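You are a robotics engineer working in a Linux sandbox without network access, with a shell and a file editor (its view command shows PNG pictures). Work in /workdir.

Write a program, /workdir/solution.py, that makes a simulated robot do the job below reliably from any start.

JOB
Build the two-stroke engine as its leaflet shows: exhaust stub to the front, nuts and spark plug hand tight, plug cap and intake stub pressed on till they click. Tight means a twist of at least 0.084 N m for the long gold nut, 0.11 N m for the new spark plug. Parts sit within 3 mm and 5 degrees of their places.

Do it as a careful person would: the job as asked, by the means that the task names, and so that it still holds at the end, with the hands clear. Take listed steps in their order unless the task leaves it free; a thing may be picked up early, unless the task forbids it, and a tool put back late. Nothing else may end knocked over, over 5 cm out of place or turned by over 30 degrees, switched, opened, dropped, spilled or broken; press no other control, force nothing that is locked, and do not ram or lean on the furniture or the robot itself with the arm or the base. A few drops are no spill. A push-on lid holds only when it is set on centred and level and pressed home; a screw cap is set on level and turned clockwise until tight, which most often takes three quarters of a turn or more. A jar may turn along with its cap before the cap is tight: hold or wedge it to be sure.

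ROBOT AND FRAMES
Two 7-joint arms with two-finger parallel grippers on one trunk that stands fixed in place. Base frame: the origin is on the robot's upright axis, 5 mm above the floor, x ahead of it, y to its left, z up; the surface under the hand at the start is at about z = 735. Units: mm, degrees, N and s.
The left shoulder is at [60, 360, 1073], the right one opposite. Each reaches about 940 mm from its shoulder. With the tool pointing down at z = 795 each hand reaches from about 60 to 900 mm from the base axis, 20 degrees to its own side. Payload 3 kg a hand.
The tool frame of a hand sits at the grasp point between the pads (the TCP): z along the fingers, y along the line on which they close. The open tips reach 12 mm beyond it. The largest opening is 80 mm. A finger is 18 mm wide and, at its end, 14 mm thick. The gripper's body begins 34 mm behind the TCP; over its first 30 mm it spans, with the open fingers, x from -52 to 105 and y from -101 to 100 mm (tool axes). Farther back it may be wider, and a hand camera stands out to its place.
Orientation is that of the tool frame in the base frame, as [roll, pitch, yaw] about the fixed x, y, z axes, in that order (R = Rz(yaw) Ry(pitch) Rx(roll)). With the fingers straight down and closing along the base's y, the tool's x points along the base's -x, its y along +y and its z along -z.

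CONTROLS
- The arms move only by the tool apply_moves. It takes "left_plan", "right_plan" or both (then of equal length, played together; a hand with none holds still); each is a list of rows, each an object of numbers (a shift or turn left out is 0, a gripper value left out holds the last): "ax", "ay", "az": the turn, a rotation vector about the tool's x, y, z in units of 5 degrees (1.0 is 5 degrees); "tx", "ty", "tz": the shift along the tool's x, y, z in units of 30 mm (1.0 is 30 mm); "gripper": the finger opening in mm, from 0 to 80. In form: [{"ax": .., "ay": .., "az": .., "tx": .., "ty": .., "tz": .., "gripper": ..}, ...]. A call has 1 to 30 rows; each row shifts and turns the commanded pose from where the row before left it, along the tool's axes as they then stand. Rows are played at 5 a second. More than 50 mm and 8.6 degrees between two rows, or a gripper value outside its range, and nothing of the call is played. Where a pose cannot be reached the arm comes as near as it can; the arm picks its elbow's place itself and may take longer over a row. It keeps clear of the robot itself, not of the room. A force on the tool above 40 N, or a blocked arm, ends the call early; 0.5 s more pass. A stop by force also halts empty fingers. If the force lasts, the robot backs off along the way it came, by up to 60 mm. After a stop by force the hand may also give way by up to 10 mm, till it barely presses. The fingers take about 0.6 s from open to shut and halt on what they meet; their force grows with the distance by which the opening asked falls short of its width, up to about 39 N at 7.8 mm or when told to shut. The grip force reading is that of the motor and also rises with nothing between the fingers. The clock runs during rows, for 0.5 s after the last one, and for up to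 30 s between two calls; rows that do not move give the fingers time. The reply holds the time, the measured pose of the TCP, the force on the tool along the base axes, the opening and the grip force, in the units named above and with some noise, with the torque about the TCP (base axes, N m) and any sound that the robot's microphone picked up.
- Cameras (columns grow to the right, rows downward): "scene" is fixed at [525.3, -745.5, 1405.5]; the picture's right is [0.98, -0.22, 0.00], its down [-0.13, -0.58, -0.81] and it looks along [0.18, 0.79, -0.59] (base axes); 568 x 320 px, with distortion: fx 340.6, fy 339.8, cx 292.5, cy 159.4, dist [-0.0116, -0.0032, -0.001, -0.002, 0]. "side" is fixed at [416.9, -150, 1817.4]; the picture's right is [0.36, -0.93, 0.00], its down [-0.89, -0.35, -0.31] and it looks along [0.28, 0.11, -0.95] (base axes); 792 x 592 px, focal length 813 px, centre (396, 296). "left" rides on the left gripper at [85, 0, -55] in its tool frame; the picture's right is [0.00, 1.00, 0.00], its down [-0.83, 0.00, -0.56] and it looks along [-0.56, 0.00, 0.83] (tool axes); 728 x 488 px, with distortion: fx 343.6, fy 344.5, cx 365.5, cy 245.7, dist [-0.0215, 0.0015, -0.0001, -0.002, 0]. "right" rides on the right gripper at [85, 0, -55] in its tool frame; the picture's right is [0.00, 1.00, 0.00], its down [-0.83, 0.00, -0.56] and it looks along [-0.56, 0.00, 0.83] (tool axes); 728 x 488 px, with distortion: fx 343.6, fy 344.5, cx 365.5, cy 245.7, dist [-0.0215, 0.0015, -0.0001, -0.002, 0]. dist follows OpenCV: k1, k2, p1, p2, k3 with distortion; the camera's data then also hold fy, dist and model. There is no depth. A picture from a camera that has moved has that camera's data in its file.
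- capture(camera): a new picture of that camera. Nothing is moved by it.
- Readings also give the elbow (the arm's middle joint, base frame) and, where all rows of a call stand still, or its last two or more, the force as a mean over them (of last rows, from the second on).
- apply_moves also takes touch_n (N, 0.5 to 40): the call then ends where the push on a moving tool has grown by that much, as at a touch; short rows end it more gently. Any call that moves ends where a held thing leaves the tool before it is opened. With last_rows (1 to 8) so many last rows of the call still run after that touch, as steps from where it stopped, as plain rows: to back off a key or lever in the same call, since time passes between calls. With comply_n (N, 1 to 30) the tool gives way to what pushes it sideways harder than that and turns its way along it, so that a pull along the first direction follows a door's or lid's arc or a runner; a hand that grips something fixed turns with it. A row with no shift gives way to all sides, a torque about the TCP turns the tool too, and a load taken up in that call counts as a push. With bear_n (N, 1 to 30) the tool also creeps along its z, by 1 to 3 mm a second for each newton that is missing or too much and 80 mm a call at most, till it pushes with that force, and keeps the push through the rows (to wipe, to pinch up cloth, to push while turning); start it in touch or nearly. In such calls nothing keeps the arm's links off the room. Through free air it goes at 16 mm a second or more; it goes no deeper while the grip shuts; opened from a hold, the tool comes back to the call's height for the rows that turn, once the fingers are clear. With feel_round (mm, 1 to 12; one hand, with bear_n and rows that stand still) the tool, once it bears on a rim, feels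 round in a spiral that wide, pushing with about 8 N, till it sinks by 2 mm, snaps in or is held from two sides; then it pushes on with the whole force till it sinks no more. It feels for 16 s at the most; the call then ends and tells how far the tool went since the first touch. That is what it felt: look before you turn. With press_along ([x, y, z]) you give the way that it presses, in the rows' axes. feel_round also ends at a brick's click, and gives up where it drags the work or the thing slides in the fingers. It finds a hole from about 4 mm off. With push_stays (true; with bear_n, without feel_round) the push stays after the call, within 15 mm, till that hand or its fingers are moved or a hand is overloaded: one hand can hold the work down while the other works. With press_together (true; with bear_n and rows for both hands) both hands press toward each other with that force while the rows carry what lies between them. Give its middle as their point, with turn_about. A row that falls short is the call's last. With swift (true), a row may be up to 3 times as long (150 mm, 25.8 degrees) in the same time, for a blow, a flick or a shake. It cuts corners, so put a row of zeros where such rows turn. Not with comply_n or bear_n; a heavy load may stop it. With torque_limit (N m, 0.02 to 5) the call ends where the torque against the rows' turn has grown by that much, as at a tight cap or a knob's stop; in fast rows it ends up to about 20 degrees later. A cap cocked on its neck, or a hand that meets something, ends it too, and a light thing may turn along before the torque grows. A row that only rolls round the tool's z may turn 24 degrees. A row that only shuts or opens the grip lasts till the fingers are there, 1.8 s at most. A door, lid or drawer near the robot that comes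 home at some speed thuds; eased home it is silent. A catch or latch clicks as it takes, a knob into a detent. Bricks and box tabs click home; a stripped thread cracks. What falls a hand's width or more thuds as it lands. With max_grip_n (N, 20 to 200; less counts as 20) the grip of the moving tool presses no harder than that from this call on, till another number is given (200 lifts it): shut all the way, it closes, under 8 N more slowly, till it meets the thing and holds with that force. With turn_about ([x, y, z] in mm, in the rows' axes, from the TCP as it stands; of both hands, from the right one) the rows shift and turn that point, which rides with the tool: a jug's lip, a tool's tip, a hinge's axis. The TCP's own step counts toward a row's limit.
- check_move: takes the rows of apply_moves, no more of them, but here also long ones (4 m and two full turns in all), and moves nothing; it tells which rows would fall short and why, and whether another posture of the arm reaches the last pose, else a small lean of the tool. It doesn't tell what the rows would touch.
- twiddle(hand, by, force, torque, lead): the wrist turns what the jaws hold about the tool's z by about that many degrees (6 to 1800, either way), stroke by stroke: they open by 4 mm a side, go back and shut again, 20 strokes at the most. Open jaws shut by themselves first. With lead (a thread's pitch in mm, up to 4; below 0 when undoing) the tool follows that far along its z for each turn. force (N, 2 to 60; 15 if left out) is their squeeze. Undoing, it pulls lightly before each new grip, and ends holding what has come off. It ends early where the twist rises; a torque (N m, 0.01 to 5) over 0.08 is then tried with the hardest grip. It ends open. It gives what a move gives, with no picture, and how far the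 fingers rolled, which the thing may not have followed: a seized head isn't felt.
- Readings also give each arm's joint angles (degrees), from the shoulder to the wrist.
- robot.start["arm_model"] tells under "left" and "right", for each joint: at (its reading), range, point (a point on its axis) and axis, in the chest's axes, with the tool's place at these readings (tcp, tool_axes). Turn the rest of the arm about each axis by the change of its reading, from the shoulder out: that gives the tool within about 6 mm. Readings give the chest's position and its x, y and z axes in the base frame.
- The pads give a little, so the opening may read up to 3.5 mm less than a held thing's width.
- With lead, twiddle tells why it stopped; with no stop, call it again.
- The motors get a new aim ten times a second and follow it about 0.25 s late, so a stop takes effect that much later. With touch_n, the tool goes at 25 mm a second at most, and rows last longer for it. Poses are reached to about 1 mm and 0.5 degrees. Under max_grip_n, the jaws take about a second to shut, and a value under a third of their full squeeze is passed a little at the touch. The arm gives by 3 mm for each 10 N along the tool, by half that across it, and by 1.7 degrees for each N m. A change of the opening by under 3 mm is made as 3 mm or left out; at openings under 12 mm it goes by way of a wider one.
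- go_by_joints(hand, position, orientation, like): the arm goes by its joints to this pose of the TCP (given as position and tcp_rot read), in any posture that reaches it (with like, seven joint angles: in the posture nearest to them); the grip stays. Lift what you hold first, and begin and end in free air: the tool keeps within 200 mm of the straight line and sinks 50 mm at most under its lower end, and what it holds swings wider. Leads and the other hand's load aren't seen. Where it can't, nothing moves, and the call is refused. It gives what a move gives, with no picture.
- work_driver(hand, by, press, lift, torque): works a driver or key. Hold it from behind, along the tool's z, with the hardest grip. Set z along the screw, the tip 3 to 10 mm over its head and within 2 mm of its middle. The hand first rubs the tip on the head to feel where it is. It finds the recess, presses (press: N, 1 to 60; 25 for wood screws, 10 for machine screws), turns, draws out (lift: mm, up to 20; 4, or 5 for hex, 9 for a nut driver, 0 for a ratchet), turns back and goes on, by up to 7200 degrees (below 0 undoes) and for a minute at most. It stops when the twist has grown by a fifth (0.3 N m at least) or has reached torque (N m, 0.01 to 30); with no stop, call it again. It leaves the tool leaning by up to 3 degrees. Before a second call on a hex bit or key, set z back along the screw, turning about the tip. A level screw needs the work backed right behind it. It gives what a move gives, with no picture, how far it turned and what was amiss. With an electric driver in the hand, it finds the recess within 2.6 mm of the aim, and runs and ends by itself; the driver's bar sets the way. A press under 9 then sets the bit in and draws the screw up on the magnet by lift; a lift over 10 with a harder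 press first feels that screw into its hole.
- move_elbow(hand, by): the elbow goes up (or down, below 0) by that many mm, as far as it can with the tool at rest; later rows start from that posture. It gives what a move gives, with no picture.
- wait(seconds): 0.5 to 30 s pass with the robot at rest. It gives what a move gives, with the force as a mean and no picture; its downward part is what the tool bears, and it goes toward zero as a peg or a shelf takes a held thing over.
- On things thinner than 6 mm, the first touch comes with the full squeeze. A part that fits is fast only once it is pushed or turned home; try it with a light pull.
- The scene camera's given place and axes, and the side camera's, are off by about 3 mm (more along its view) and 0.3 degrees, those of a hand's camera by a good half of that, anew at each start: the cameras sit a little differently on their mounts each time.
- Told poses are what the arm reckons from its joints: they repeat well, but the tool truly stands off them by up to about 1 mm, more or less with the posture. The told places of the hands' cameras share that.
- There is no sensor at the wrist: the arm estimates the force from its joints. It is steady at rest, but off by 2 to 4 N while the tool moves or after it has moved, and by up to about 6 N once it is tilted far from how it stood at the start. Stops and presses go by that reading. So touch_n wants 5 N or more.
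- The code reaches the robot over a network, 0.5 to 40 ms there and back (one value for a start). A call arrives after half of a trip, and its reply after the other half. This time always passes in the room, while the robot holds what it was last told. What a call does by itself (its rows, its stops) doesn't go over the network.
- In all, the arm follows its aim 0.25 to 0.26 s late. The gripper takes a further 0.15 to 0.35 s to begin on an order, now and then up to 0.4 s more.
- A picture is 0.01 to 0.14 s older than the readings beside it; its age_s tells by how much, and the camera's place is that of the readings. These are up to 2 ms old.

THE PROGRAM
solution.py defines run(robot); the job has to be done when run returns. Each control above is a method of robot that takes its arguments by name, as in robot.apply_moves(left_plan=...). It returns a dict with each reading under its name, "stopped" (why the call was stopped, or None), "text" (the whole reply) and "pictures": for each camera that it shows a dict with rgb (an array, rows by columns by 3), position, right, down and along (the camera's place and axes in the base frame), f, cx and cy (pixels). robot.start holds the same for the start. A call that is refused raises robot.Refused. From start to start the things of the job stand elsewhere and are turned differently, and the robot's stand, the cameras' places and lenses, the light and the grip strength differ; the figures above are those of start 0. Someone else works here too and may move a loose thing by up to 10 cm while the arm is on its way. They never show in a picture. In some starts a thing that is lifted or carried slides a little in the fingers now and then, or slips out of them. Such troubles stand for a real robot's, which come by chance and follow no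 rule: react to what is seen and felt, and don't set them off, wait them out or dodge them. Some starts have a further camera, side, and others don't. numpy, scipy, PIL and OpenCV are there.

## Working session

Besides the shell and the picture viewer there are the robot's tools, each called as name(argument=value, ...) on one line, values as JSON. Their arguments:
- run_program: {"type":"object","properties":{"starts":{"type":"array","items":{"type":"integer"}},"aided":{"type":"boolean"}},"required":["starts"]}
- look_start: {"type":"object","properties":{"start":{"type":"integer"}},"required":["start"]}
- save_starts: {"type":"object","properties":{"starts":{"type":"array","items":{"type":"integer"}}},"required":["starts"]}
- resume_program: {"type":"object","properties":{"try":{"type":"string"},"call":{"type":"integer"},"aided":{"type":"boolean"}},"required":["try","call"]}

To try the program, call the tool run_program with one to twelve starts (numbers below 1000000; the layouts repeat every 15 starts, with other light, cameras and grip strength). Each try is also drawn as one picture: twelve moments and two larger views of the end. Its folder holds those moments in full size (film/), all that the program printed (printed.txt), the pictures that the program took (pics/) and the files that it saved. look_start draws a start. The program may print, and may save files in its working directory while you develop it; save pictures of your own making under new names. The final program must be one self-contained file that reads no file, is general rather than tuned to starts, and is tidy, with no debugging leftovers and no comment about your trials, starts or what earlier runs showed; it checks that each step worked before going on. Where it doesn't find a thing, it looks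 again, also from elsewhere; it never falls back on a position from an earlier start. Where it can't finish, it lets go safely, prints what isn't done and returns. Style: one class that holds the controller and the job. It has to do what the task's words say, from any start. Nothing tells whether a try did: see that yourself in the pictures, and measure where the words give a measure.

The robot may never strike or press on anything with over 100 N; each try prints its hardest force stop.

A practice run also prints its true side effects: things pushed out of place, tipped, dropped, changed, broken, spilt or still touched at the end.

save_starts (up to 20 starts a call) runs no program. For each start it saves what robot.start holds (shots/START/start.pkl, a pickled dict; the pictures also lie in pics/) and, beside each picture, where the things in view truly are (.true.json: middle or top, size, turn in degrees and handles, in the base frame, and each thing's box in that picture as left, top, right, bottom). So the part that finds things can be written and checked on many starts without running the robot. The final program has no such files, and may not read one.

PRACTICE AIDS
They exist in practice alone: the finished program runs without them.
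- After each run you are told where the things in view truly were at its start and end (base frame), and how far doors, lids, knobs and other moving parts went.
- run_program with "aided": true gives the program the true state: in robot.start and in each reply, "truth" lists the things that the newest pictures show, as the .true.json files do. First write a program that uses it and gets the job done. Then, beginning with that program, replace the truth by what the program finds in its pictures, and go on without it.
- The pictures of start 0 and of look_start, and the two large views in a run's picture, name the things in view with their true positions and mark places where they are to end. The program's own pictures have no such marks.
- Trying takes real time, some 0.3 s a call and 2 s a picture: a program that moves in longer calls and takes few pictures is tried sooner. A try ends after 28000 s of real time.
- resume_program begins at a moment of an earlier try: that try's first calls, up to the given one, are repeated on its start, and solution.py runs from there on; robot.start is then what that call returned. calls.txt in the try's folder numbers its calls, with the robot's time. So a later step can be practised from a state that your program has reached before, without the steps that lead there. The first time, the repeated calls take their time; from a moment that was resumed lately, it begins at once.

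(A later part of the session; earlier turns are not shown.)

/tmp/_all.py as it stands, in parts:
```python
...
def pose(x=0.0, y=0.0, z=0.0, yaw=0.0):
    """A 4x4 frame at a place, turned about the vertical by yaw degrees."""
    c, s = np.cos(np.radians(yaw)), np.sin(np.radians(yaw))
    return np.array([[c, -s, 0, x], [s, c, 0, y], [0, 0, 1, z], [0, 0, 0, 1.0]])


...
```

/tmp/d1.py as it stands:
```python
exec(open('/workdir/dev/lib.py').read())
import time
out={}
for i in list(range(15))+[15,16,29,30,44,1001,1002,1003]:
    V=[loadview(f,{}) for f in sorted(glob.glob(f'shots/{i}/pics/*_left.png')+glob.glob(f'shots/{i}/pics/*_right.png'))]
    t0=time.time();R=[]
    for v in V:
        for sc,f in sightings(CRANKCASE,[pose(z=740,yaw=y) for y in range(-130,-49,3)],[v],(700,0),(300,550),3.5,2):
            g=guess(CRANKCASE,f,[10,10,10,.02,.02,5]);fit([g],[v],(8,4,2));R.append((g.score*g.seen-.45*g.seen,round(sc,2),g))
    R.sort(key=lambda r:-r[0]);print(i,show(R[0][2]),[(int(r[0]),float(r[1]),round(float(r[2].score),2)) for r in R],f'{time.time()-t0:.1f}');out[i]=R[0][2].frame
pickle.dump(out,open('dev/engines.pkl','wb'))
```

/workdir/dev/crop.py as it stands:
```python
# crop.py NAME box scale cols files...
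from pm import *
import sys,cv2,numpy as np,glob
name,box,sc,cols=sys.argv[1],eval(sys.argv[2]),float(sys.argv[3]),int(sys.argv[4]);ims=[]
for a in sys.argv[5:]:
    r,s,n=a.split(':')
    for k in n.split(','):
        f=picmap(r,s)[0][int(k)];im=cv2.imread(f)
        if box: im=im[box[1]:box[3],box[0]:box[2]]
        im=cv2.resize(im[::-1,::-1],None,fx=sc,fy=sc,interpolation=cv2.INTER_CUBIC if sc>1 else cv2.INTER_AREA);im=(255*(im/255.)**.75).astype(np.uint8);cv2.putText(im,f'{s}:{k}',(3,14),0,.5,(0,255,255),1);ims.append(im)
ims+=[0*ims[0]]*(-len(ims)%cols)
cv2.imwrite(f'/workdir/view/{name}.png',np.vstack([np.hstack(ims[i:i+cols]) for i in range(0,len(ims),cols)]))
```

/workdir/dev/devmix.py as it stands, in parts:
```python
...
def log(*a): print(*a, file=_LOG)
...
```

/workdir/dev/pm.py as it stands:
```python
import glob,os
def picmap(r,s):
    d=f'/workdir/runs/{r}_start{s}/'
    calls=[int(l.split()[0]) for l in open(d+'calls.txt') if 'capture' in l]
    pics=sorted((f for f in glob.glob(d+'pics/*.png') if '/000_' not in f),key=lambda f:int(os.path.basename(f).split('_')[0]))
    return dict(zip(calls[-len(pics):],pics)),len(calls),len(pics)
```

run_program(starts=[0,1,3,4,5,6,7,8,9,11,13,14], aided=true)

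```text
start 0: the program ran to its end; ended at 1006 s after 605 calls; force stops 1, the hardest at 40 N; side effects: none; picture: runs/030_start0/film.png
truly, at the start (base frame, mm): green base gasket middle [594.0, 343.0, 752.0], turned -70.0 degrees; copper head gasket middle [698.0, 380.0, 752.0], turned -70.0 degrees; finned cylinder barrel middle [515.0, 138.0, 766.0], turned 10.0 degrees; small finned head middle [654.0, 212.0, 748.0], turned -102.0 degrees; hollow dowel middle [782.0, 155.0, 743.0], turned 56.0 degrees; hollow dowel middle [763.0, -50.0, 743.0], turned 81.0 degrees; thick black washer middle [719.0, -180.0, 760.0], turned -78.0 degrees; thick black washer middle [730.0, -229.0, 760.0], turned -78.0 degrees; thick black washer middle [740.0, -278.0, 760.0], turned -78.0 degrees; thick black washer middle [751.0, -327.0, 760.0], turned -78.0 degrees; reed valve middle [804.0, 37.0, 752.0], turned -60.0 degrees; long gold nut middle [668.0, -191.0, 758.0], turned -78.0 degrees; long gold nut middle [679.0, -240.0, 758.0], turned -78.0 degrees; long gold nut middle [689.0, -289.0, 758.0], turned -78.0 degrees; long gold nut middle [700.0, -338.0, 758.0], turned -78.0 degrees; new spark plug middle [799.0, -265.0, 774.0], turned -78.0 degrees
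truly, at the end (base frame, mm): green base gasket middle [539.0, 50.0, 736.0], turned -87.0 degrees; copper head gasket middle [698.0, 380.0, 752.0], turned -70.0 degrees; finned cylinder barrel middle [482.0, 167.0, 766.0], turned -30.0 degrees; small finned head middle [654.0, 212.0, 748.0], turned -102.0 degrees; hollow dowel middle [776.0, 132.0, 740.0], turned -1.0 degrees; hollow dowel middle [762.0, -46.0, 743.0], turned 84.0 degrees; thick black washer middle [487.0, 13.0, 737.0], turned -56.0 degrees; thick black washer middle [730.0, -229.0, 760.0], turned -78.0 degrees; thick black washer middle [551.0, -77.0, 737.0], turned -70.0 degrees; thick black washer middle [751.0, -327.0, 760.0], turned -78.0 degrees; reed valve middle [820.0, 47.0, 746.0], turned -59.0 degrees; long gold nut middle [517.0, -165.0, 744.0], turned -90.0 degrees; long gold nut middle [679.0, -240.0, 758.0], turned -78.0 degrees; long gold nut middle [508.0, -106.0, 744.0], turned -30.0 degrees; long gold nut middle [700.0, -338.0, 758.0], turned -78.0 degrees; new spark plug middle [556.0, -259.0, 768.0], turned 60.0 degrees

start 1: the program ran to its end; ended at 1228 s after 776 calls; force stops 0; side effects: none; picture: runs/030_start1/film.png
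truly, at the start (base frame, mm): green base gasket middle [508.0, 292.0, 747.0], turned -76.0 degrees; copper head gasket middle [614.0, 319.0, 747.0], turned -76.0 degrees; finned cylinder barrel middle [802.0, -56.0, 761.0], turned -16.0 degrees; small finned head middle [747.0, 176.0, 743.0], turned -92.0 degrees; hollow dowel middle [944.0, -315.0, 738.0], turned 164.0 degrees; hollow dowel middle [836.0, -405.0, 738.0], turned -125.0 degrees; thick black washer middle [715.0, -199.0, 755.0], turned -76.0 degrees; thick black washer middle [727.0, -247.0, 755.0], turned -76.0 degrees; thick black washer middle [738.0, -296.0, 755.0], turned -76.0 degrees; thick black washer middle [750.0, -344.0, 755.0], turned -76.0 degrees; reed valve middle [480.0, -157.0, 747.0], turned -177.0 degrees; long gold nut middle [664.0, -211.0, 753.0], turned -76.0 degrees; long gold nut middle [676.0, -260.0, 753.0], turned -76.0 degrees; long gold nut middle [688.0, -308.0, 753.0], turned -76.0 degrees; long gold nut middle [700.0, -357.0, 753.0], turned -76.0 degrees; new spark plug middle [797.0, -282.0, 770.0], turned -76.0 degrees
truly, at the end (base frame, mm):

start 3: the program ran to its end; ended at 1106 s after 647 calls; force stops 16, the hardest at 48 N; side effects: none; picture: runs/030_start3/film.png
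truly, at the start (base frame, mm): green base gasket middle [813.0, 275.0, 764.0], turned -98.0 degrees; copper head gasket middle [922.0, 260.0, 764.0], turned -98.0 degrees; finned cylinder barrel middle [524.0, 114.0, 778.0], turned 118.0 degrees; small finned head middle [764.0, 159.0, 760.0], turned -80.0 degrees; hollow dowel middle [751.0, -31.0, 755.0], turned 75.0 degrees; hollow dowel middle [537.0, -33.0, 755.0], turned 10.0 degrees; thick black washer middle [535.0, -197.0, 772.0], turned -97.0 degrees; thick black washer middle [530.0, -246.0, 772.0], turned -97.0 degrees; thick black washer middle [524.0, -296.0, 772.0], turned -97.0 degrees; thick black washer middle [518.0, -346.0, 772.0], turned -97.0 degrees; reed valve middle [829.0, -116.0, 764.0], turned -110.0 degrees; long gold nut middle [484.0, -191.0, 770.0], turned -96.0 degrees; long gold nut middle [478.0, -240.0, 770.0], turned -97.0 degrees; long gold nut middle [472.0, -290.0, 770.0], turned -97.0 degrees; long gold nut middle [466.0, -340.0, 770.0], turned -97.0 degrees; new spark plug middle [583.0, -303.0, 787.0], turned -97.0 degrees
truly, at the end (base frame, mm): green base gasket middle [516.0, -106.0, 748.0], turned -150.0 degrees; copper head gasket middle [922.0, 261.0, 764.0], turned -99.0 degrees; finned cylinder barrel middle [517.0, 130.0, 778.0], turned 113.0 degrees; small finned head middle [555.0, 32.0, 780.0], turned -135.0 degrees; hollow dowel middle [751.0, -31.0, 755.0], turned 75.0 degrees; hollow dowel middle [528.0, -28.0, 755.0], turned 11.0 degrees; thick black washer middle [584.0, -43.0, 749.0], turned -73.0 degrees; thick black washer middle [530.0, -246.0, 772.0], turned -97.0 degrees; thick black washer middle [528.0, -91.0, 750.0], turned 9.0 degrees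; thick black washer middle [518.0, -346.0, 772.0], turned -97.0 degrees; reed valve middle [829.0, -116.0, 764.0], turned -110.0 degrees; long gold nut middle [470.0, -79.0, 756.0], turned -89.0 degrees; long gold nut middle [478.0, -240.0, 770.0], turned -97.0 degrees; long gold nut middle [435.0, -158.0, 756.0], turned -88.0 degrees; long gold nut middle [466.0, -340.0, 770.0], turned -97.0 degrees; new spark plug middle [426.0, 13.0, 758.0], turned -113.0 degrees

start 4: the program ran to its end; ended at 1671 s after 980 calls; force stops 6, the hardest at 48 N; side effects: none; picture: runs/030_start4/film.png
truly, at the start (base frame, mm): green base gasket middle [737.0, 361.0, 751.0], turned -92.0 degrees; copper head gasket middle [847.0, 357.0, 751.0], turned -92.0 degrees; finned cylinder barrel middle [441.0, 60.0, 766.0], turned -67.0 degrees; small finned head middle [751.0, 224.0, 748.0], turned 167.0 degrees; hollow dowel middle [598.0, -367.0, 742.0], turned -87.0 degrees; hollow dowel middle [778.0, -396.0, 742.0], turned 44.0 degrees; thick black washer middle [645.0, -150.0, 759.0], turned -106.0 degrees; thick black washer middle [631.0, -198.0, 759.0], turned -106.0 degrees; thick black washer middle [617.0, -246.0, 759.0], turned -106.0 degrees; thick black washer middle [604.0, -294.0, 759.0], turned -106.0 degrees; reed valve middle [781.0, -26.0, 751.0], turned 92.0 degrees; long gold nut middle [595.0, -135.0, 758.0], turned -106.0 degrees; long gold nut middle [581.0, -184.0, 758.0], turned -106.0 degrees; long gold nut middle [567.0, -232.0, 758.0], turned -106.0 degrees; long gold nut middle [554.0, -280.0, 758.0], turned -106.0 degrees; new spark plug middle [675.0, -262.0, 774.0], turned -106.0 degrees
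truly, at the end (base frame, mm): green base gasket middle [735.0, 362.0, 751.0], turned -93.0 degrees; copper head gasket middle [450.0, -89.0, 735.0], turned -60.0 degrees; finned cylinder barrel middle [441.0, 60.0, 766.0], turned -67.0 degrees; small finned head middle [539.0, 96.0, 748.0], turned 120.0 degrees; hollow dowel middle [611.0, -9.0, 750.0], turned -71.0 degrees; hollow dowel middle [778.0, -396.0, 742.0], turned 44.0 degrees; thick black washer middle [551.0, 161.0, 736.0], turned -60.0 degrees; thick black washer middle [631.0, -198.0, 759.0], turned -106.0 degrees; thick black washer middle [504.0, 186.0, 749.0], turned -108.0 degrees; thick black washer middle [604.0, -294.0, 759.0], turned -106.0 degrees; reed valve middle [792.0, -121.0, 751.0], turned -45.0 degrees; long gold nut middle [456.0, -192.0, 744.0], turned -120.0 degrees; long gold nut middle [581.0, -184.0, 758.0], turned -106.0 degrees; long gold nut middle [515.0, -21.0, 744.0], turned -151.0 degrees; long gold nut middle [554.0, -280.0, 758.0], turned -106.0 degrees; new spark plug middle [509.0, 249.0, 767.0], turned -21.0 degrees

start 5: the program ran to its end; ended at 1187 s after 654 calls; force stops 0; side effects: none; picture: runs/030_start5/film.png
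truly, at the start (base frame, mm): green base gasket middle [630.0, 527.0, 764.0], turned -91.0 degrees; copper head gasket middle [740.0, 526.0, 764.0], turned -91.0 degrees; finned cylinder barrel middle [730.0, 396.0, 778.0], turned 89.0 degrees; small finned head middle [499.0, 226.0, 760.0], turned 70.0 degrees; hollow dowel middle [819.0, 152.0, 755.0], turned -17.0 degrees; hollow dowel middle [796.0, 194.0, 755.0], turned -142.0 degrees; thick black washer middle [637.0, -36.0, 772.0], turned -87.0 degrees; thick black washer middle [640.0, -86.0, 772.0], turned -87.0 degrees; thick black washer middle [643.0, -136.0, 772.0], turned -87.0 degrees; thick black washer middle [646.0, -186.0, 772.0], turned -87.0 degrees; reed valve middle [526.0, 97.0, 764.0], turned 128.0 degrees; long gold nut middle [585.0, -39.0, 770.0], turned -87.0 degrees; long gold nut middle [588.0, -89.0, 770.0], turned -87.0 degrees; long gold nut middle [591.0, -139.0, 770.0], turned -87.0 degrees; long gold nut middle [594.0, -189.0, 770.0], turned -87.0 degrees; new spark plug middle [703.0, -133.0, 786.0], turned -87.0 degrees
truly, at the end (base frame, mm): green base gasket middle [513.0, 419.0, 748.0], turned -88.0 degrees; copper head gasket middle [740.0, 526.0, 764.0], turned -91.0 degrees; finned cylinder barrel middle [527.0, 64.0, 790.0], turned 32.0 degrees; small finned head middle [499.0, 226.0, 760.0], turned 70.0 degrees; hollow dowel middle [819.0, 152.0, 755.0], turned -17.0 degrees; hollow dowel middle [796.0, 194.0, 755.0], turned -142.0 degrees; thick black washer middle [491.0, -83.0, 749.0], turned -136.0 degrees; thick black washer middle [640.0, -86.0, 772.0], turned -87.0 degrees; thick black washer middle [513.0, -42.0, 749.0], turned -111.0 degrees; thick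 black washer middle [646.0, -186.0, 772.0], turned -87.0 degrees; reed valve middle [437.0, 52.0, 758.0], turned 145.0 degrees; long gold nut middle [486.0, -4.0, 756.0], turned -90.0 degrees; long gold nut middle [588.0, -89.0, 770.0], turned -87.0 degrees; long gold nut middle [507.0, 32.0, 756.0], turned -84.0 degrees; long gold nut middle [594.0, -189.0, 770.0], turned -87.0 degrees; new spark plug middle [463.0, 334.0, 780.0], turned -179.0 degrees

start 6: the program ran to its end; ended at 1500 s after 866 calls; force stops 0; side effects: none; picture: runs/030_start6/film.png
truly, at the start (base frame, mm): green base gasket middle [598.0, 447.0, 761.0], turned -81.0 degrees; copper head gasket middle [707.0, 464.0, 761.0], turned -81.0 degrees; finned cylinder barrel middle [753.0, 184.0, 776.0], turned 115.0 degrees; small finned head middle [614.0, 320.0, 758.0], turned -66.0 degrees; hollow dowel middle [636.0, -287.0, 752.0], turned 61.0 degrees; hollow dowel middle [524.0, 100.0, 752.0], turned 124.0 degrees; thick black washer middle [590.0, -43.0, 769.0], turned -85.0 degrees; thick black washer middle [594.0, -93.0, 769.0], turned -85.0 degrees; thick black washer middle [598.0, -143.0, 769.0], turned -85.0 degrees; thick black washer middle [602.0, -193.0, 769.0], turned -85.0 degrees; reed valve middle [821.0, -122.0, 761.0], turned -126.0 degrees; long gold nut middle [538.0, -47.0, 768.0], turned -85.0 degrees; long gold nut middle [542.0, -97.0, 768.0], turned -85.0 degrees; long gold nut middle [546.0, -147.0, 768.0], turned -85.0 degrees; long gold nut middle [551.0, -197.0, 768.0], turned -85.0 degrees; new spark plug middle [658.0, -138.0, 784.0], turned -85.0 degrees
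truly, at the end (base frame, mm): green base gasket middle [487.0, 205.0, 745.0], turned 42.0 degrees; copper head gasket middle [709.0, 466.0, 761.0], turned -80.0 degrees; finned cylinder barrel middle [832.0, 243.0, 794.0], turned 10.0 degrees; small finned head middle [621.0, 310.0, 758.0], turned -65.0 degrees; hollow dowel middle [636.0, -287.0, 752.0], turned 61.0 degrees; hollow dowel middle [508.0, 45.0, 752.0], turned 125.0 degrees; thick black washer middle [439.0, 155.0, 746.0], turned -56.0 degrees; thick black washer middle [594.0, -93.0, 769.0], turned -85.0 degrees; thick black washer middle [466.0, -3.0, 746.0], turned -73.0 degrees; thick black washer middle [602.0, -193.0, 769.0], turned -85.0 degrees; reed valve middle [472.0, -42.0, 761.0], turned 30.0 degrees; long gold nut middle [455.0, 57.0, 754.0], turned -90.0 degrees; long gold nut middle [542.0, -97.0, 768.0], turned -85.0 degrees; long gold nut middle [480.0, -82.0, 754.0], turned -90.0 degrees; long gold nut middle [550.0, -197.0, 768.0], turned -85.0 degrees; new spark plug middle [468.0, 282.0, 777.0], turned 120.0 degrees

start 7: the program ran to its end; ended at 1657 s after 1055 calls; force stops 36, the hardest at 54 N; side effects: none; picture: runs/030_start7/film.png
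truly, at the start (base frame, mm): green base gasket middle [566.0, 525.0, 750.0], turned -76.0 degrees; copper head gasket middle [673.0, 552.0, 750.0], turned -76.0 degrees; finned cylinder barrel middle [359.0, 296.0, 764.0], turned 155.0 degrees; small finned head middle [687.0, 384.0, 746.0], turned 69.0 degrees; hollow dowel middle [784.0, 168.0, 741.0], turned -154.0 degrees; hollow dowel middle [812.0, 97.0, 741.0], turned 101.0 degrees; thick black washer middle [628.0, 17.0, 758.0], turned -93.0 degrees; thick black washer middle [625.0, -33.0, 758.0], turned -93.0 degrees; thick black washer middle [623.0, -83.0, 758.0], turned -93.0 degrees; thick black washer middle [620.0, -133.0, 758.0], turned -93.0 degrees; reed valve middle [750.0, 274.0, 750.0], turned 17.0 degrees; long gold nut middle [576.0, 20.0, 756.0], turned -93.0 degrees; long gold nut middle [573.0, -30.0, 756.0], turned -93.0 degrees; long gold nut middle [571.0, -80.0, 756.0], turned -93.0 degrees; long gold nut middle [568.0, -130.0, 756.0], turned -93.0 degrees; new spark plug middle [682.0, -86.0, 773.0], turned -93.0 degrees
truly, at the end (base frame, mm): green base gasket middle [486.0, -46.0, 734.0], turned -60.0 degrees; copper head gasket middle [673.0, 552.0, 750.0], turned -76.0 degrees; finned cylinder barrel middle [329.0, 284.0, 764.0], turned 152.0 degrees; small finned head middle [421.0, 330.0, 746.0], turned 90.0 degrees; hollow dowel middle [784.0, 168.0, 741.0], turned -154.0 degrees; hollow dowel middle [438.0, 270.0, 741.0], turned -18.0 degrees; thick black washer middle [448.0, 128.0, 735.0], turned -74.0 degrees; thick black washer middle [637.0, -35.0, 758.0], turned -96.0 degrees; thick black washer middle [517.0, 82.0, 735.0], turned -92.0 degrees; thick black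 washer middle [627.0, -134.0, 758.0], turned -96.0 degrees; reed valve middle [491.0, 160.0, 750.0], turned -90.0 degrees; long gold nut middle [479.0, 218.0, 742.0], turned -60.0 degrees; long gold nut middle [586.0, -30.0, 756.0], turned -96.0 degrees; long gold nut middle [434.0, 188.0, 742.0], turned 60.0 degrees; long gold nut middle [575.0, -129.0, 756.0], turned -96.0 degrees; new spark plug middle [422.0, 11.0, 744.0], turned 130.0 degrees

start 8: the program ran to its end; ended at 1312 s after 683 calls; force stops 2, the hardest at 40 N; side effects: none; picture: runs/030_start8/film.png
truly, at the start (base frame, mm): green base gasket middle [520.0, 569.0, 764.0], turned -69.0 degrees; copper head gasket middle [623.0, 609.0, 764.0], turned -69.0 degrees; finned cylinder barrel middle [482.0, 413.0, 779.0], turned -5.0 degrees; small finned head middle [635.0, 455.0, 761.0], turned -86.0 degrees; hollow dowel middle [829.0, 212.0, 755.0], turned -89.0 degrees; hollow dowel middle [504.0, 241.0, 755.0], turned 112.0 degrees; thick black washer middle [680.0, 78.0, 772.0], turned -73.0 degrees; thick black washer middle [694.0, 30.0, 772.0], turned -73.0 degrees; thick black washer middle [709.0, -18.0, 772.0], turned -73.0 degrees; thick black washer middle [724.0, -65.0, 772.0], turned -73.0 degrees; reed valve middle [538.0, -4.0, 764.0], turned -79.0 degrees; long gold nut middle [630.0, 63.0, 771.0], turned -73.0 degrees; long gold nut middle [645.0, 15.0, 771.0], turned -73.0 degrees; long gold nut middle [659.0, -33.0, 771.0], turned -73.0 degrees; long gold nut middle [674.0, -81.0, 771.0], turned -73.0 degrees; new spark plug middle [766.0, 0.0, 787.0], turned -73.0 degrees
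truly, at the end (base frame, mm):

start 9: the program ran to its end; ended at 1073 s after 556 calls; force stops 1, the hardest at 40 N; side effects: te intake is still touched; picture: runs/030_start9/film.png
truly, at the start (base frame, mm): green base gasket middle [598.0, 283.0, 766.0], turned -71.0 degrees; copper head gasket middle [702.0, 318.0, 766.0], turned -71.0 degrees; finned cylinder barrel middle [784.0, 69.0, 780.0], turned -136.0 degrees; small finned head middle [521.0, 125.0, 762.0], turned 34.0 degrees; hollow dowel middle [534.0, -112.0, 757.0], turned 146.0 degrees; hollow dowel middle [541.0, -141.0, 757.0], turned 152.0 degrees; thick black washer middle [672.0, -192.0, 774.0], turned -81.0 degrees; thick black washer middle [680.0, -241.0, 774.0], turned -81.0 degrees; thick black washer middle [688.0, -290.0, 774.0], turned -81.0 degrees; thick black washer middle [697.0, -339.0, 774.0], turned -81.0 degrees; reed valve middle [556.0, -57.0, 766.0], turned 71.0 degrees; long gold nut middle [621.0, -200.0, 772.0], turned -80.0 degrees; long gold nut middle [629.0, -249.0, 772.0], turned -81.0 degrees; long gold nut middle [637.0, -299.0, 772.0], turned -81.0 degrees; long gold nut middle [645.0, -348.0, 772.0], turned -81.0 degrees; new spark plug middle [747.0, -280.0, 789.0], turned -81.0 degrees
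truly, at the end (base frame, mm): green base gasket middle [536.0, 259.0, 761.0], turned -103.0 degrees; copper head gasket middle [699.0, 310.0, 766.0], turned -76.0 degrees; finned cylinder barrel middle [687.0, 35.0, 913.0], turned -105.0 degrees; small finned head middle [521.0, 125.0, 762.0], turned 34.0 degrees; hollow dowel middle [534.0, -112.0, 757.0], turned 146.0 degrees; hollow dowel middle [549.0, -133.0, 754.0], turned 136.0 degrees; thick black washer middle [490.0, -208.0, 751.0], turned -88.0 degrees; thick black washer middle [670.0, -255.0, 774.0], turned -82.0 degrees; thick black washer middle [676.0, -304.0, 774.0], turned -83.0 degrees; thick black washer middle [680.0, -355.0, 774.0], turned -82.0 degrees; reed valve middle [557.0, -57.0, 766.0], turned 71.0 degrees; long gold nut middle [518.0, -288.0, 758.0], turned -60.0 degrees; long gold nut middle [619.0, -261.0, 772.0], turned -84.0 degrees; long gold nut middle [625.0, -311.0, 772.0], turned -83.0 degrees; long gold nut middle [631.0, -361.0, 772.0], turned -83.0 degrees; new spark plug middle [484.0, 12.0, 782.0], turned 90.0 degrees

start 11: the program ran to its end; ended at 1382 s after 833 calls; force stops 6, the hardest at 51 N; side effects: none; picture: runs/030_start11/film.png
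truly, at the start (base frame, mm): green base gasket middle [737.0, 140.0, 762.0], turned -102.0 degrees; copper head gasket middle [845.0, 117.0, 762.0], turned -102.0 degrees; finned cylinder barrel middle [509.0, -202.0, 777.0], turned -42.0 degrees; small finned head middle [796.0, -7.0, 759.0], turned 93.0 degrees; hollow dowel middle [827.0, -193.0, 753.0], turned -73.0 degrees; hollow dowel middle [712.0, -135.0, 761.0], turned 88.0 degrees; thick black washer middle [558.0, -369.0, 770.0], turned -100.0 degrees; thick black washer middle [550.0, -419.0, 770.0], turned -100.0 degrees; thick black washer middle [541.0, -468.0, 770.0], turned -100.0 degrees; thick black washer middle [532.0, -517.0, 770.0], turned -100.0 degrees; reed valve middle [772.0, -463.0, 762.0], turned -90.0 degrees; long gold nut middle [507.0, -360.0, 769.0], turned -100.0 degrees; long gold nut middle [499.0, -410.0, 769.0], turned -100.0 degrees; long gold nut middle [490.0, -459.0, 769.0], turned -100.0 degrees; long gold nut middle [481.0, -508.0, 769.0], turned -100.0 degrees; new spark plug middle [600.0, -478.0, 785.0], turned -100.0 degrees
truly, at the end (base frame, mm): green base gasket middle [737.0, 140.0, 762.0], turned -102.0 degrees; copper head gasket middle [584.0, -10.0, 746.0], turned -90.0 degrees; finned cylinder barrel middle [497.0, -179.0, 777.0], turned -50.0 degrees; small finned head middle [517.0, -276.0, 759.0], turned -150.0 degrees; hollow dowel middle [827.0, -193.0, 753.0], turned -73.0 degrees; hollow dowel middle [712.0, -135.0, 761.0], turned 88.0 degrees; thick black washer middle [569.0, -67.0, 747.0], turned -130.0 degrees; thick black washer middle [549.0, -422.0, 770.0], turned -99.0 degrees; thick black washer middle [458.0, -288.0, 747.0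], turned 97.0 degrees; thick black washer middle [533.0, -521.0, 770.0], turned -99.0 degrees; reed valve middle [519.0, -56.0, 762.0], turned 120.0 degrees; long gold nut middle [539.0, 22.0, 755.0], turned 31.0 degrees; long gold nut middle [497.0, -414.0, 769.0], turned -99.0 degrees; long gold nut middle [437.0, -385.0, 755.0], turned 150.0 degrees; long gold nut middle [482.0, -513.0, 769.0], turned -99.0 degrees; new spark plug middle [486.0, -75.0, 756.0], turned 6.0 degrees

start 13: the program ran to its end; ended at 1690 s after 967 calls; force stops 1, the hardest at 73 N; side effects: none; picture: runs/030_start13/film.png
truly, at the start (base frame, mm): green base gasket middle [811.0, 339.0, 765.0], turned -107.0 degrees; copper head gasket middle [916.0, 306.0, 765.0], turned -107.0 degrees; finned cylinder barrel middle [513.0, 217.0, 779.0], turned -71.0 degrees; small finned head middle [701.0, 199.0, 761.0], turned 124.0 degrees; hollow dowel middle [490.0, -173.0, 756.0], turned 31.0 degrees; hollow dowel middle [750.0, -409.0, 756.0], turned 25.0 degrees; thick black washer middle [636.0, -174.0, 773.0], turned -100.0 degrees; thick black washer middle [627.0, -223.0, 773.0], turned -100.0 degrees; thick black washer middle [618.0, -272.0, 773.0], turned -100.0 degrees; thick black washer middle [609.0, -322.0, 773.0], turned -100.0 degrees; reed valve middle [840.0, -346.0, 765.0], turned 108.0 degrees; long gold nut middle [585.0, -164.0, 771.0], turned -100.0 degrees; long gold nut middle [576.0, -214.0, 771.0], turned -100.0 degrees; long gold nut middle [567.0, -263.0, 771.0], turned -100.0 degrees; long gold nut middle [558.0, -312.0, 771.0], turned -100.0 degrees; new spark plug middle [677.0, -283.0, 788.0], turned -100.0 degrees
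truly, at the end (base frame, mm): green base gasket middle [811.0, 339.0, 765.0], turned -107.0 degrees; copper head gasket middle [819.0, 202.0, 749.0], turned -88.0 degrees; finned cylinder barrel middle [513.0, 217.0, 779.0], turned -71.0 degrees; small finned head middle [492.0, -146.0, 761.0], turned 30.0 degrees; hollow dowel middle [555.0, -27.0, 753.0], turned 165.0 degrees; hollow dowel middle [750.0, -409.0, 756.0], turned 25.0 degrees; thick black washer middle [454.0, -220.0, 750.0], turned 175.0 degrees; thick black washer middle [627.0, -223.0, 773.0], turned -100.0 degrees; thick black washer middle [513.0, -68.0, 750.0], turned -90.0 degrees; thick black washer middle [609.0, -321.0, 773.0], turned -100.0 degrees; reed valve middle [586.0, 14.0, 762.0], turned -108.0 degrees; long gold nut middle [478.0, -82.0, 757.0], turned -150.0 degrees; long gold nut middle [576.0, -214.0, 771.0], turned -100.0 degrees; long gold nut middle [530.0, 110.0, 755.0], turned -90.0 degrees; long gold nut middle [558.0, -312.0, 771.0], turned -100.0 degrees; new spark plug middle [475.0, 40.0, 781.0], turned -120.0 degrees

start 14: the program ran to its end; ended at 1341 s after 799 calls; force stops 0; side effects: none; picture: runs/030_start14/film.png
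truly, at the start (base frame, mm): green base gasket middle [579.0, 506.0, 759.0], turned -81.0 degrees; copper head gasket middle [688.0, 524.0, 759.0], turned -81.0 degrees; finned cylinder barrel middle [397.0, 303.0, 773.0], turned 134.0 degrees; small finned head middle [669.0, 387.0, 755.0], turned -167.0 degrees; hollow dowel middle [533.0, -100.0, 750.0], turned -158.0 degrees; hollow dowel middle [568.0, 37.0, 747.0], turned 113.0 degrees; thick black washer middle [657.0, -30.0, 767.0], turned -90.0 degrees; thick black washer middle [657.0, -80.0, 767.0], turned -90.0 degrees; thick black washer middle [657.0, -130.0, 767.0], turned -90.0 degrees; thick black washer middle [657.0, -180.0, 767.0], turned -90.0 degrees; reed valve middle [501.0, 121.0, 759.0], turned 81.0 degrees; long gold nut middle [605.0, -30.0, 765.0], turned -90.0 degrees; long gold nut middle [605.0, -80.0, 765.0], turned -90.0 degrees; long gold nut middle [605.0, -130.0, 765.0], turned -90.0 degrees; long gold nut middle [605.0, -180.0, 765.0], turned -90.0 degrees; new spark plug middle [717.0, -130.0, 781.0], turned -90.0 degrees
truly, at the end (base frame, mm): green base gasket middle [579.0, 507.0, 759.0], turned -81.0 degrees; copper head gasket middle [578.0, 410.0, 743.0], turned -98.0 degrees; finned cylinder barrel middle [397.0, 303.0, 773.0], turned 134.0 degrees; small finned head middle [476.0, -81.0, 755.0], turned -150.0 degrees; hollow dowel middle [470.0, 54.0, 747.0], turned -143.0 degrees; hollow dowel middle [568.0, 37.0, 747.0], turned 113.0 degrees; thick black washer middle [551.0, 115.0, 744.0], turned -70.0 degrees; thick black washer middle [657.0, -80.0, 767.0], turned -90.0 degrees; thick black washer middle [426.0, 174.0, 744.0], turned -43.0 degrees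; thick black washer middle [657.0, -180.0, 767.0], turned -90.0 degrees; reed valve middle [437.0, 115.0, 759.0], turned 121.0 degrees; long gold nut middle [465.0, -21.0, 751.0], turned -90.0 degrees; long gold nut middle [605.0, -80.0, 765.0], turned -90.0 degrees; long gold nut middle [486.0, -140.0, 751.0], turned -60.0 degrees; long gold nut middle [605.0, -180.0, 765.0], turned -90.0 degrees; new spark plug middle [566.0, -9.0, 752.0], turned -163.0 degrees
```

```bash
cd /workdir; for d in runs/030_start*; do echo -n "${d#runs/030_start}: "; grep -a "RESULT" $d/log.txt | sed -E "s/RESULT ok ([a-z]+).*/\1/; s/RESULT fail ([a-z]+) ?[0-9]? (Setback|RuntimeError)\('(.{1,22}).*/[\1:\3]/; s/RESULT fail ([a-z]+).*Traceback.*/[\1:CRASH]/" | tr '\n' ' '; echo; done
```

```text
0: washer nut plug [green:no hand can get at it'] [stub:not found')] [dowel:it slipped out of the ] washer nut cap barrel 
1: washer nut plug green [stub:the fingers did not cl] [dowel:not found')] washer nut [reed:not found')] cap [barrel:not found')] 
11: washer nut plug copper [stub:the fingers did not cl] washer nut reed cap head 
13: [washer:no hand can get at it'] nut plug [copper:not found')] [stub:the fingers did not cl] [dowel:not found')] washer nut [reed:not found')] cap head 
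14: [washer:no hand can get at it'] nut [plug:not found')] [copper:no hand can get at it'] [stub:the fingers did not cl] [dowel:not found')] washer nut reed cap head 
3: [washer:no hand can get at it'] nut plug green [stub:the fingers did not cl] [washer:not found')] [nut:no hand can get at it'] [cap:not found')] [head:not found')] 
4: washer nut plug copper [stub:the fingers did not cl] [dowel:no hand can get at it'] [washer:not found')] nut [reed:no hand can get at it'] cap head 
5: washer nut plug [green:no hand can get at it'] [stub:the fingers did not cl] washer nut [reed:it was no longer at it] cap barrel 
6: washer nut plug green stub dowel washer nut reed [cap:it slipped out of the ] [barrel:not found')] 
7: washer nut plug green [stub:the fingers did not cl] dowel washer nut reed cap head 
8: washer [nut:no hand can get at it'] plug [copper:no hand can get at it'] [stub:the fingers did not cl] washer nut [reed:not found')] cap [barrel:not found')] 
9: washer nut plug [green:not found')] [stub:the fingers did not cl] [dowel:not found')] [washer:it was no longer at it] [nut:it was no longer at it] [reed:the hand could not get] [cap:it was no longer at it] [barrel:not found')] 
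```

```bash
cd /workdir && cat > dev/seg.sh <<'EOF'
#!/bin/bash
# seg.sh RUN START name : log from DROP name to RESULT
awk "/^DROP $3/{p=1} p{print} p&&/^RESULT/{exit}" /workdir/runs/$1_start$2/log.txt | grep -v " joints " | sed 's/; the commanded pose.*//; s/apply_moves//; s/(the readings are from after the stop)//; s/stopped in row [0-9]* ([a-z]* hand)://; s/the force on the tool passed its limit/FORCE/; s/  */ /g' | cut -c1-${W:-170}
EOF
chmod +x dev/seg.sh; dev/seg.sh 030 5 stub | head -14; for i in 1 11 13 14 7; do dev/seg.sh 030 $i stub | grep -E "PLAN|max_grip" | head -2; done; grep -a -B3 "limit at 73" runs/030_start13/log.txt | cut -c1-200
```

```text
DROP stub [225.81 57.97 147.88] r[-161.15 67.25 16.65]
CHECKPOINT search stub call 303 clock 554.4
 spot #319 stub [638.65 -66.61 779.06] yaw -143.09 tilt 96.99 score 0.81 n 358
FALLEN stub from [713.69 0.83 894.93] true [] found [653.42 -55.71 776.81] [638.65 -66.61 779.06] yaw -143.09 tilt 96.99 score 0.81 n 358
PLAN stub right c15 det2 tilt 16 grip 90 w37 yaw 125 turn -113 span 621 open 47 20s
 at [638.04 -65.75 779.8 ] yaw -29.52 tilt 96.99 score 0.64 n 474 turn err 6.3
 #330 right {'max_grip_n': 200} p[654.1, -54.8, 786.3] F[0.0, -4.1, 4.8] gap 19.8/37.9 
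 LOSE #333 stub [638.04 -65.75 779.8 ] []
PRINT The intake stub: the fingers did not close on it.
CHECKPOINT search stub call 333 clock 638.9
 spot #349 stub [639.44 -66.51 778.84] yaw -143.25 tilt 97.20 score 0.85 n 402
FALLEN stub from [638.04 -65.75 779.8 ] true [] found [654.12 -55.49 776.52] [639.44 -66.51 778.84] yaw -143.25 tilt 97.20 score 0.85 n 402
PLAN stub right c15 det2 tilt 17 grip 90 w37 yaw 129 turn -143 span 607 open 47 20s
 at [638.73 -65.44 778.96] yaw 101.66 tilt 97.21 score 0.61 n 464 turn err 0.4
PLAN stub right c7 det1 tilt 0 grip 0 w26.2 yaw -150 turn -31 span 658 open 38 0s
 #412 right {'max_grip_n': 200} p[772.7, -161.5, 780.3] F[1.2, -1.8, 1.3] gap 13.0/42.1 
PLAN stub right c8 det1 tilt 12 grip 12 w26.2 yaw 180 turn -43 span 567 open 38 0s
 #332 right {'max_grip_n': 200} p[668.4, -383.9, 811.0] F[-0.9, 0.7, 1.7] gap 13.2/33.8 
PLAN stub right c7 det1 tilt 0 grip 0 w26.2 yaw -150 turn -29 span 588 open 38 0s
 #335 right {'max_grip_n': 200} p[710.2, -195.4, 798.3] F[1.0, -0.4, 4.7] gap 12.6/28.5 
PLAN stub right c7 det1 tilt 0 grip 0 w26.2 yaw -135 turn -29 span 651 open 38 0s
 #285 right {'max_grip_n': 200} p[704.5, -5.6, 791.6] F[0.8, 0.1, 0.9] gap 13.2/31.1 
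PLAN stub right c7 det1 tilt 0 grip 0 w26.2 yaw -135 turn -29 span 662 open 38 0s
 #350 right {'max_grip_n': 200} p[711.4, -0.1, 782.6] F[-0.1, -1.1, 1.0] gap 13.0/28.5 
 lower False 2.0 [ 2.39 -2.74  2.63] r[-0.74 -0.21 -0.49]
 hold #824 [25.16 -0.33  5.93] r[   0.25 -122.82   -1.95] 0.83/142 LOOSE 35.6
  #827 joints right [ 41.  44.   0.  75.  -7. 114.  -5.] [-1. -0.  1.  0. -1. -0.  1.]
  #828 apply_moves right {} p[487.7, -22.6, 881.7] F[0.1, -0.1, 2.7] gap 35.6/30.2 stopped in row 6 (right hand): the force on the tool passed its limit at 73 N (the readings are from after the stop);
```

```bash
cd /workdir && for i in 3 7 9 11; do awk '/CHECKPOINT stub/{p=1} p' runs/028_start$i/log.txt | grep -aE "PLAN|max_grip|click|bear_n" | cut -c1-190 | head -4; done; grep -a "max_grip" runs/030_start{1,13}/log.txt | grep -aE "gap 2[3-7]" | cut -c1-140 | head -4; dev/seg.sh 030 1 stub | head -8
```

```text
PLAN stub right c1 det0 tilt 24 grip 24 w26.2 yaw -127 turn 58 span 496 open 38 0s
  #829 apply_moves right {'max_grip_n': 200} p[650.7, -287.2, 788.8] F[-0.8, -0.4, -0.6] gap 25.3/44.1 
  #849 apply_moves right {'bear_n': 30, 'press_along': [0.40514158677986256, -0.0015956733617050745, 0.9142525627462128]} p[652.8, -108.1, 853.6] F[-11.3, -4.3, 30.2] gap 25.1/44.1 heard: sn
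PLAN stub right c0 det0 tilt 24 grip 24 w26.2 yaw -123 turn 21 span 618 open 38 0s
  #743 apply_moves right {'max_grip_n': 200} p[747.3, -66.6, 774.1] F[0.5, 0.5, 0.7] gap 25.4/27.8 
  #758 apply_moves right {'bear_n': 30, 'press_along': [0.4131044298245418, 0.0015894420255651853, 0.9106822737559943]} p[636.9, 125.8, 838.8] F[-8.0, -5.7, 29.3] gap 25.4/28.5 heard: snap
PLAN stub right c0 det0 tilt 24 grip 24 w26.2 yaw -141 turn 15 span 619 open 38 0s
  #673 apply_moves right {'max_grip_n': 200} p[806.1, -246.0, 789.7] F[0.4, -1.8, 2.5] gap 25.8/41.7 
  #690 apply_moves right {'bear_n': 30, 'press_along': [0.40833046038138493, 0.0031863859126230187, 0.9128286159348544]} p[672.3, -85.7, 854.5] F[-11.4, -2.7, 28.7] gap 25.5/40.9 heard: snap
PLAN stub right c1 det0 tilt 24 grip 24 w26.2 yaw -145 turn 54 span 512 open 38 0s
  #934 apply_moves right {'max_grip_n': 200} p[667.0, -466.3, 786.9] F[0.0, -1.5, -1.8] gap 26.3/34.0 
  #947 apply_moves right {'bear_n': 30, 'press_along': [0.4115143586051089, 0.006362743510607283, 0.9113810663804928]} p[659.3, -259.4, 851.1] F[-8.1, 1.4, 28.9] gap 26.3/33.2 heard: snap
runs/030_start1/log.txt:  #386 apply_moves right {'max_grip_n': 200} p[853.3, -241.9, 771.7] F[1.6, -1.3, -0.1] gap 26.2/41.9 
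runs/030_start1/log.txt:  #752 apply_moves right {'max_grip_n': 200} p[795.0, -78.4, 793.1] F[-0.6, -2.5, 0.6] gap 24.0/41.7 
runs/030_start13/log.txt:  #310 apply_moves right {'max_grip_n': 200} p[744.8, -270.4, 790.1] F[0.0, -1.0, 1.3] gap 25.3/30.7 
DROP stub [175.52 65.86 148.11] r[-156.87 75.28 16.58]
CHECKPOINT search stub call 392 clock 702.4
 spot #401 stub [ 772.13 -160.75 745.79] yaw 0.00 tilt 0.01 score 0.81 n 800
FALLEN stub from [ 743.81 -135.97 878.68] true [] found [ 772.13 -160.75 764.29] [ 772.13 -160.75 745.79] yaw 0.00 tilt 0.01 score 0.81 n 800
PLAN stub right c7 det1 tilt 0 grip 0 w26.2 yaw -150 turn -31 span 658 open 38 0s
 at [ 772.64 -161.09 746.86] yaw 30.00 tilt 0.01 score 0.78 n 756 
 #412 right {'max_grip_n': 200} p[772.7, -161.5, 780.3] F[1.2, -1.8, 1.3] gap 13.0/42.1 
 LOSE #415 stub [ 772.64 -161.09 746.86] []
```

```bash
cd /workdir/dev && export OMP_NUM_THREADS=1; grep -E "^ *(38[3-9]|39[0-2]|41[0-5])\b" ../runs/030_start1/calls.txt | cut -c1-60 | grep capture; python3 crop.py a "(240,110,490,330)" 1.3 3 030:1:385,389,411 030:13:309,313,334
```

```text
383 691.7 s capture
385 693.5 s capture
389 696.9 s capture
411 728.9 s capture
```

View /workdir/view/a.png

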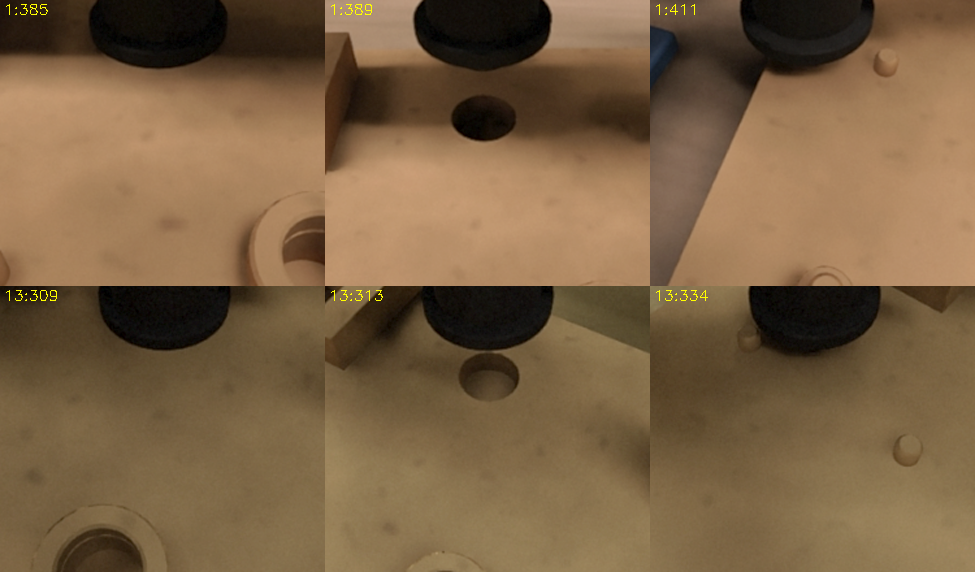

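```bash
cd /workdir/dev && export OMP_NUM_THREADS=1; python3 crop.py a "(265,0,465,170)" 1.6 3 030:1:385,389,411 030:13:309,313,334; python3 -c "
import cv2,numpy as np
a=cv2.imread('../view/a.png');cv2.imwrite('../view/a.png',np.uint8(255*(a/255.)**.6))"
```

```text
(no output)
```

View /workdir/view/a.png

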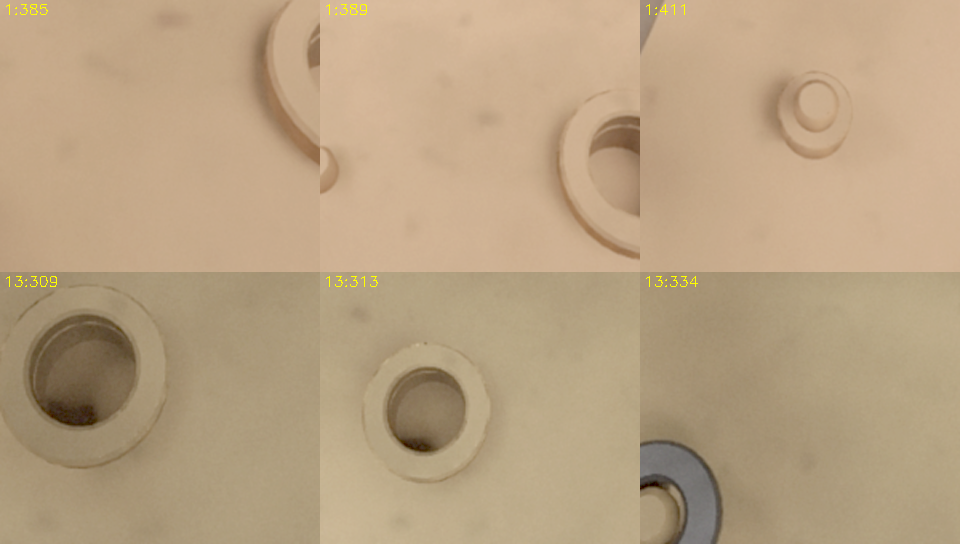

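```bash
cd /workdir/dev && export OMP_NUM_THREADS=1; python3 crop.py a "(265,260,465,430)" 1.4 3 030:1:385,389,411 030:13:309,313,334; python3 -c "
import cv2,numpy as np
a=cv2.imread('../view/a.png');cv2.imwrite('../view/a.png',np.uint8(255*(a/255.)**.55))"
```

```text
(no output)
```

View /workdir/view/a.png

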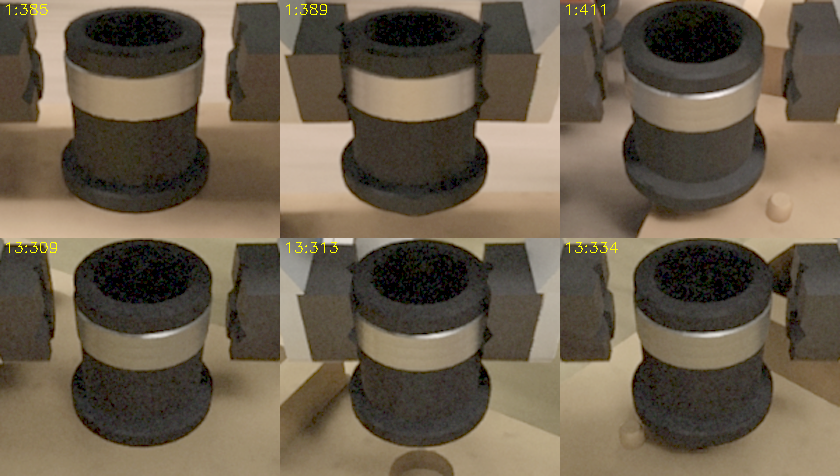

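```bash
cd /workdir; grep -ah "left the tool" runs/0{2,3}*/log.txt | grep -aoE "gap [0-9.]+/[0-9.]+" | awk -F'[ /]' '$3>2{print $2}' | sort -n | uniq -c | tr '\n' ';'; echo; dev/seg.sh 030 6 stub | grep -E "PLAN|max_grip|RESULT" | cut -c1-120; echo; dev/seg.sh 030 13 reed | grep -v "CHECKP\|FALLEN\| at " | cut -c1-150| head -30
```

```text
     19 0.0;
PLAN stub right c15 det2 tilt 7 grip 90 w37 yaw -85 turn 19 span 569 open 47 17s
 #485 right {'max_grip_n': 200} p[662.1, -60.9, 783.2] F[-0.3, -0.7, 1.6] gap 38.8/41.8 
PLAN stub right c14 det2 tilt 7 grip 90 w37 yaw -90 turn -17 span 515 open 47 18s
 #511 right {'max_grip_n': 200} p[455.0, 100.6, 765.7] F[0.5, -1.0, -0.2] gap 39.4/42.3 
PLAN stub right c14 det2 tilt 7 grip 90 w37 yaw -90 turn -17 span 515 open 47 18s
 #536 right {'max_grip_n': 200} p[453.7, 100.7, 765.7] F[0.2, -1.0, 1.3] gap 39.4/41.5 
RESULT ok stub [473.36 100.27 762.07] yaw -180.00 tilt 97.00 score 0.00 n 0 []

DROP reed [269.81 180.27 151.86] r[-125.77 128.62 0.05]
 spot #688 reed [ 861.11 -253.03 761.51] yaw 59.24 tilt 70.45 score 0.85 n 279
PLAN reed right c21 det2 tilt 56 grip 127 w36 yaw 62 turn -113 span 692 open 52 CRAMPED swivel 8 9s
 #701 right {'max_grip_n': 200} p[871.1, -236.1, 776.8] F[0.7, -2.8, 0.0] gap 35.6/29.8 
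 hold #704 [23.02 -0.72 9.14] r[ 2.03 -126.92 -3.9 ] 0.85/142 LOOSE 35.6
 hold #710 [23.02 -0.5 9.16] r[ 2.07 -126.94 -3.59] 0.88/143 firm 35.6
 hold #713 [23.03 -0.46 9.16] r[ 2.09 -126.94 -3.43] 0.87/142 firm 35.6
 line_up ('[ 220. -135. 12.36] r[ 62.03 -51.78 85.37]', 'drop 0.0')
 #714 right {'touch_n': 6} p[468.6, -166.0, 777.4] F[0.8, -0.9, 2.0] gap 35.6/30.1 TOUCH
 #715 right {'bear_n': 9, 'press_along': [-0.8201518758737721, 0.03393189691050465, 0.5711387982555447], 'feel_round': 3} p[468.4, -169.2, 777.3] F[3.
 lower False 2.0 [ 2.48 -3.74 0.95] r[-0.71 -0.17 -0.54]
 hold #717 [23.03 -0.47 9.15] r[ 2.09 -126.9 -3.32] 0.77/142 firm 35.6
 hold #721 [23.04 -0.48 9.14] r[ 2.09 -126.87 -3.24] 0.74/143 firm 35.6
 hold #725 [23.04 -0.44 9.13] r[ 2.09 -126.84 -3.15] 0.73/143 firm 35.6
 line_up ('[ 220. -135. 12.36] r[ 62.03 -51.78 85.37]', 'drop 0.0')
 #726 right {'touch_n': 6} p[468.4, -165.9, 777.4] F[2.9, -0.8, 3.9] gap 35.6/29.8 TOUCH
 #727 right {'bear_n': 9, 'press_along': [-0.81613759008016, 0.03326381186880366, 0.5768994304712954], 'feel_round': 3} p[470.9, -167.0, 777.0] F[1.9,
 lower False 2.0 [ 2.93 -1.67 -1.5 ] r[-0.96 -0.07 -0.65]
 hold #729 [22.66 -0.24 8.62] r[ 2.3 -125.13 -2.59] 0.84/145 LOOSE 35.6
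 hold #733 [22.65 -0.22 8.61] r[ 2.31 -125.14 -2.56] 0.83/146 firm 35.6
 hold #739 [22.65 -0.25 8.61] r[ 2.3 -125.13 -2.62] 0.83/145 firm 35.6
 line_up ('[ 220. -135. 12.36] r[ 62.03 -51.78 85.37]', 'drop 0.0')
 #740 right {'touch_n': 6} p[469.2, -165.5, 777.6] F[1.8, -1.4, 3.3] gap 35.6/29.8 TOUCH
 #741 right {'bear_n': 9, 'press_along': [-0.7996846584870906, 0.03665477786333483, 0.5993003205740633], 'feel_round': 3} p[472.2, -165.5, 777.4] F[0.
 lower False 2.0 [ 4.21 0.43 -2.18] r[ 0.58 -0.04 -0.35]
 hold #743 [22.65 -0.21 8.6 ] r[ 2.3 -125.12 -2.6 ] 0.84/146 firm 35.6
 hold #748 [22.65 -0.19 8.59] r[ 2.3 -125.11 -2.58] 0.84/146 firm 35.6
 hold #754 [22.65 -0.23 8.58] r[ 2.3 -125.09 -2.62] 0.84/145 firm 35.6
 line_up ('[ 220. -135. 12.36] r[ 62.03 -51.78 85.37]', 'drop 0.0')
 #755 right {'touch_n': 6} p[468.8, -165.3, 777.3] F[1.1, -0.7, 2.0] gap 35.6/30.1 TOUCH
```

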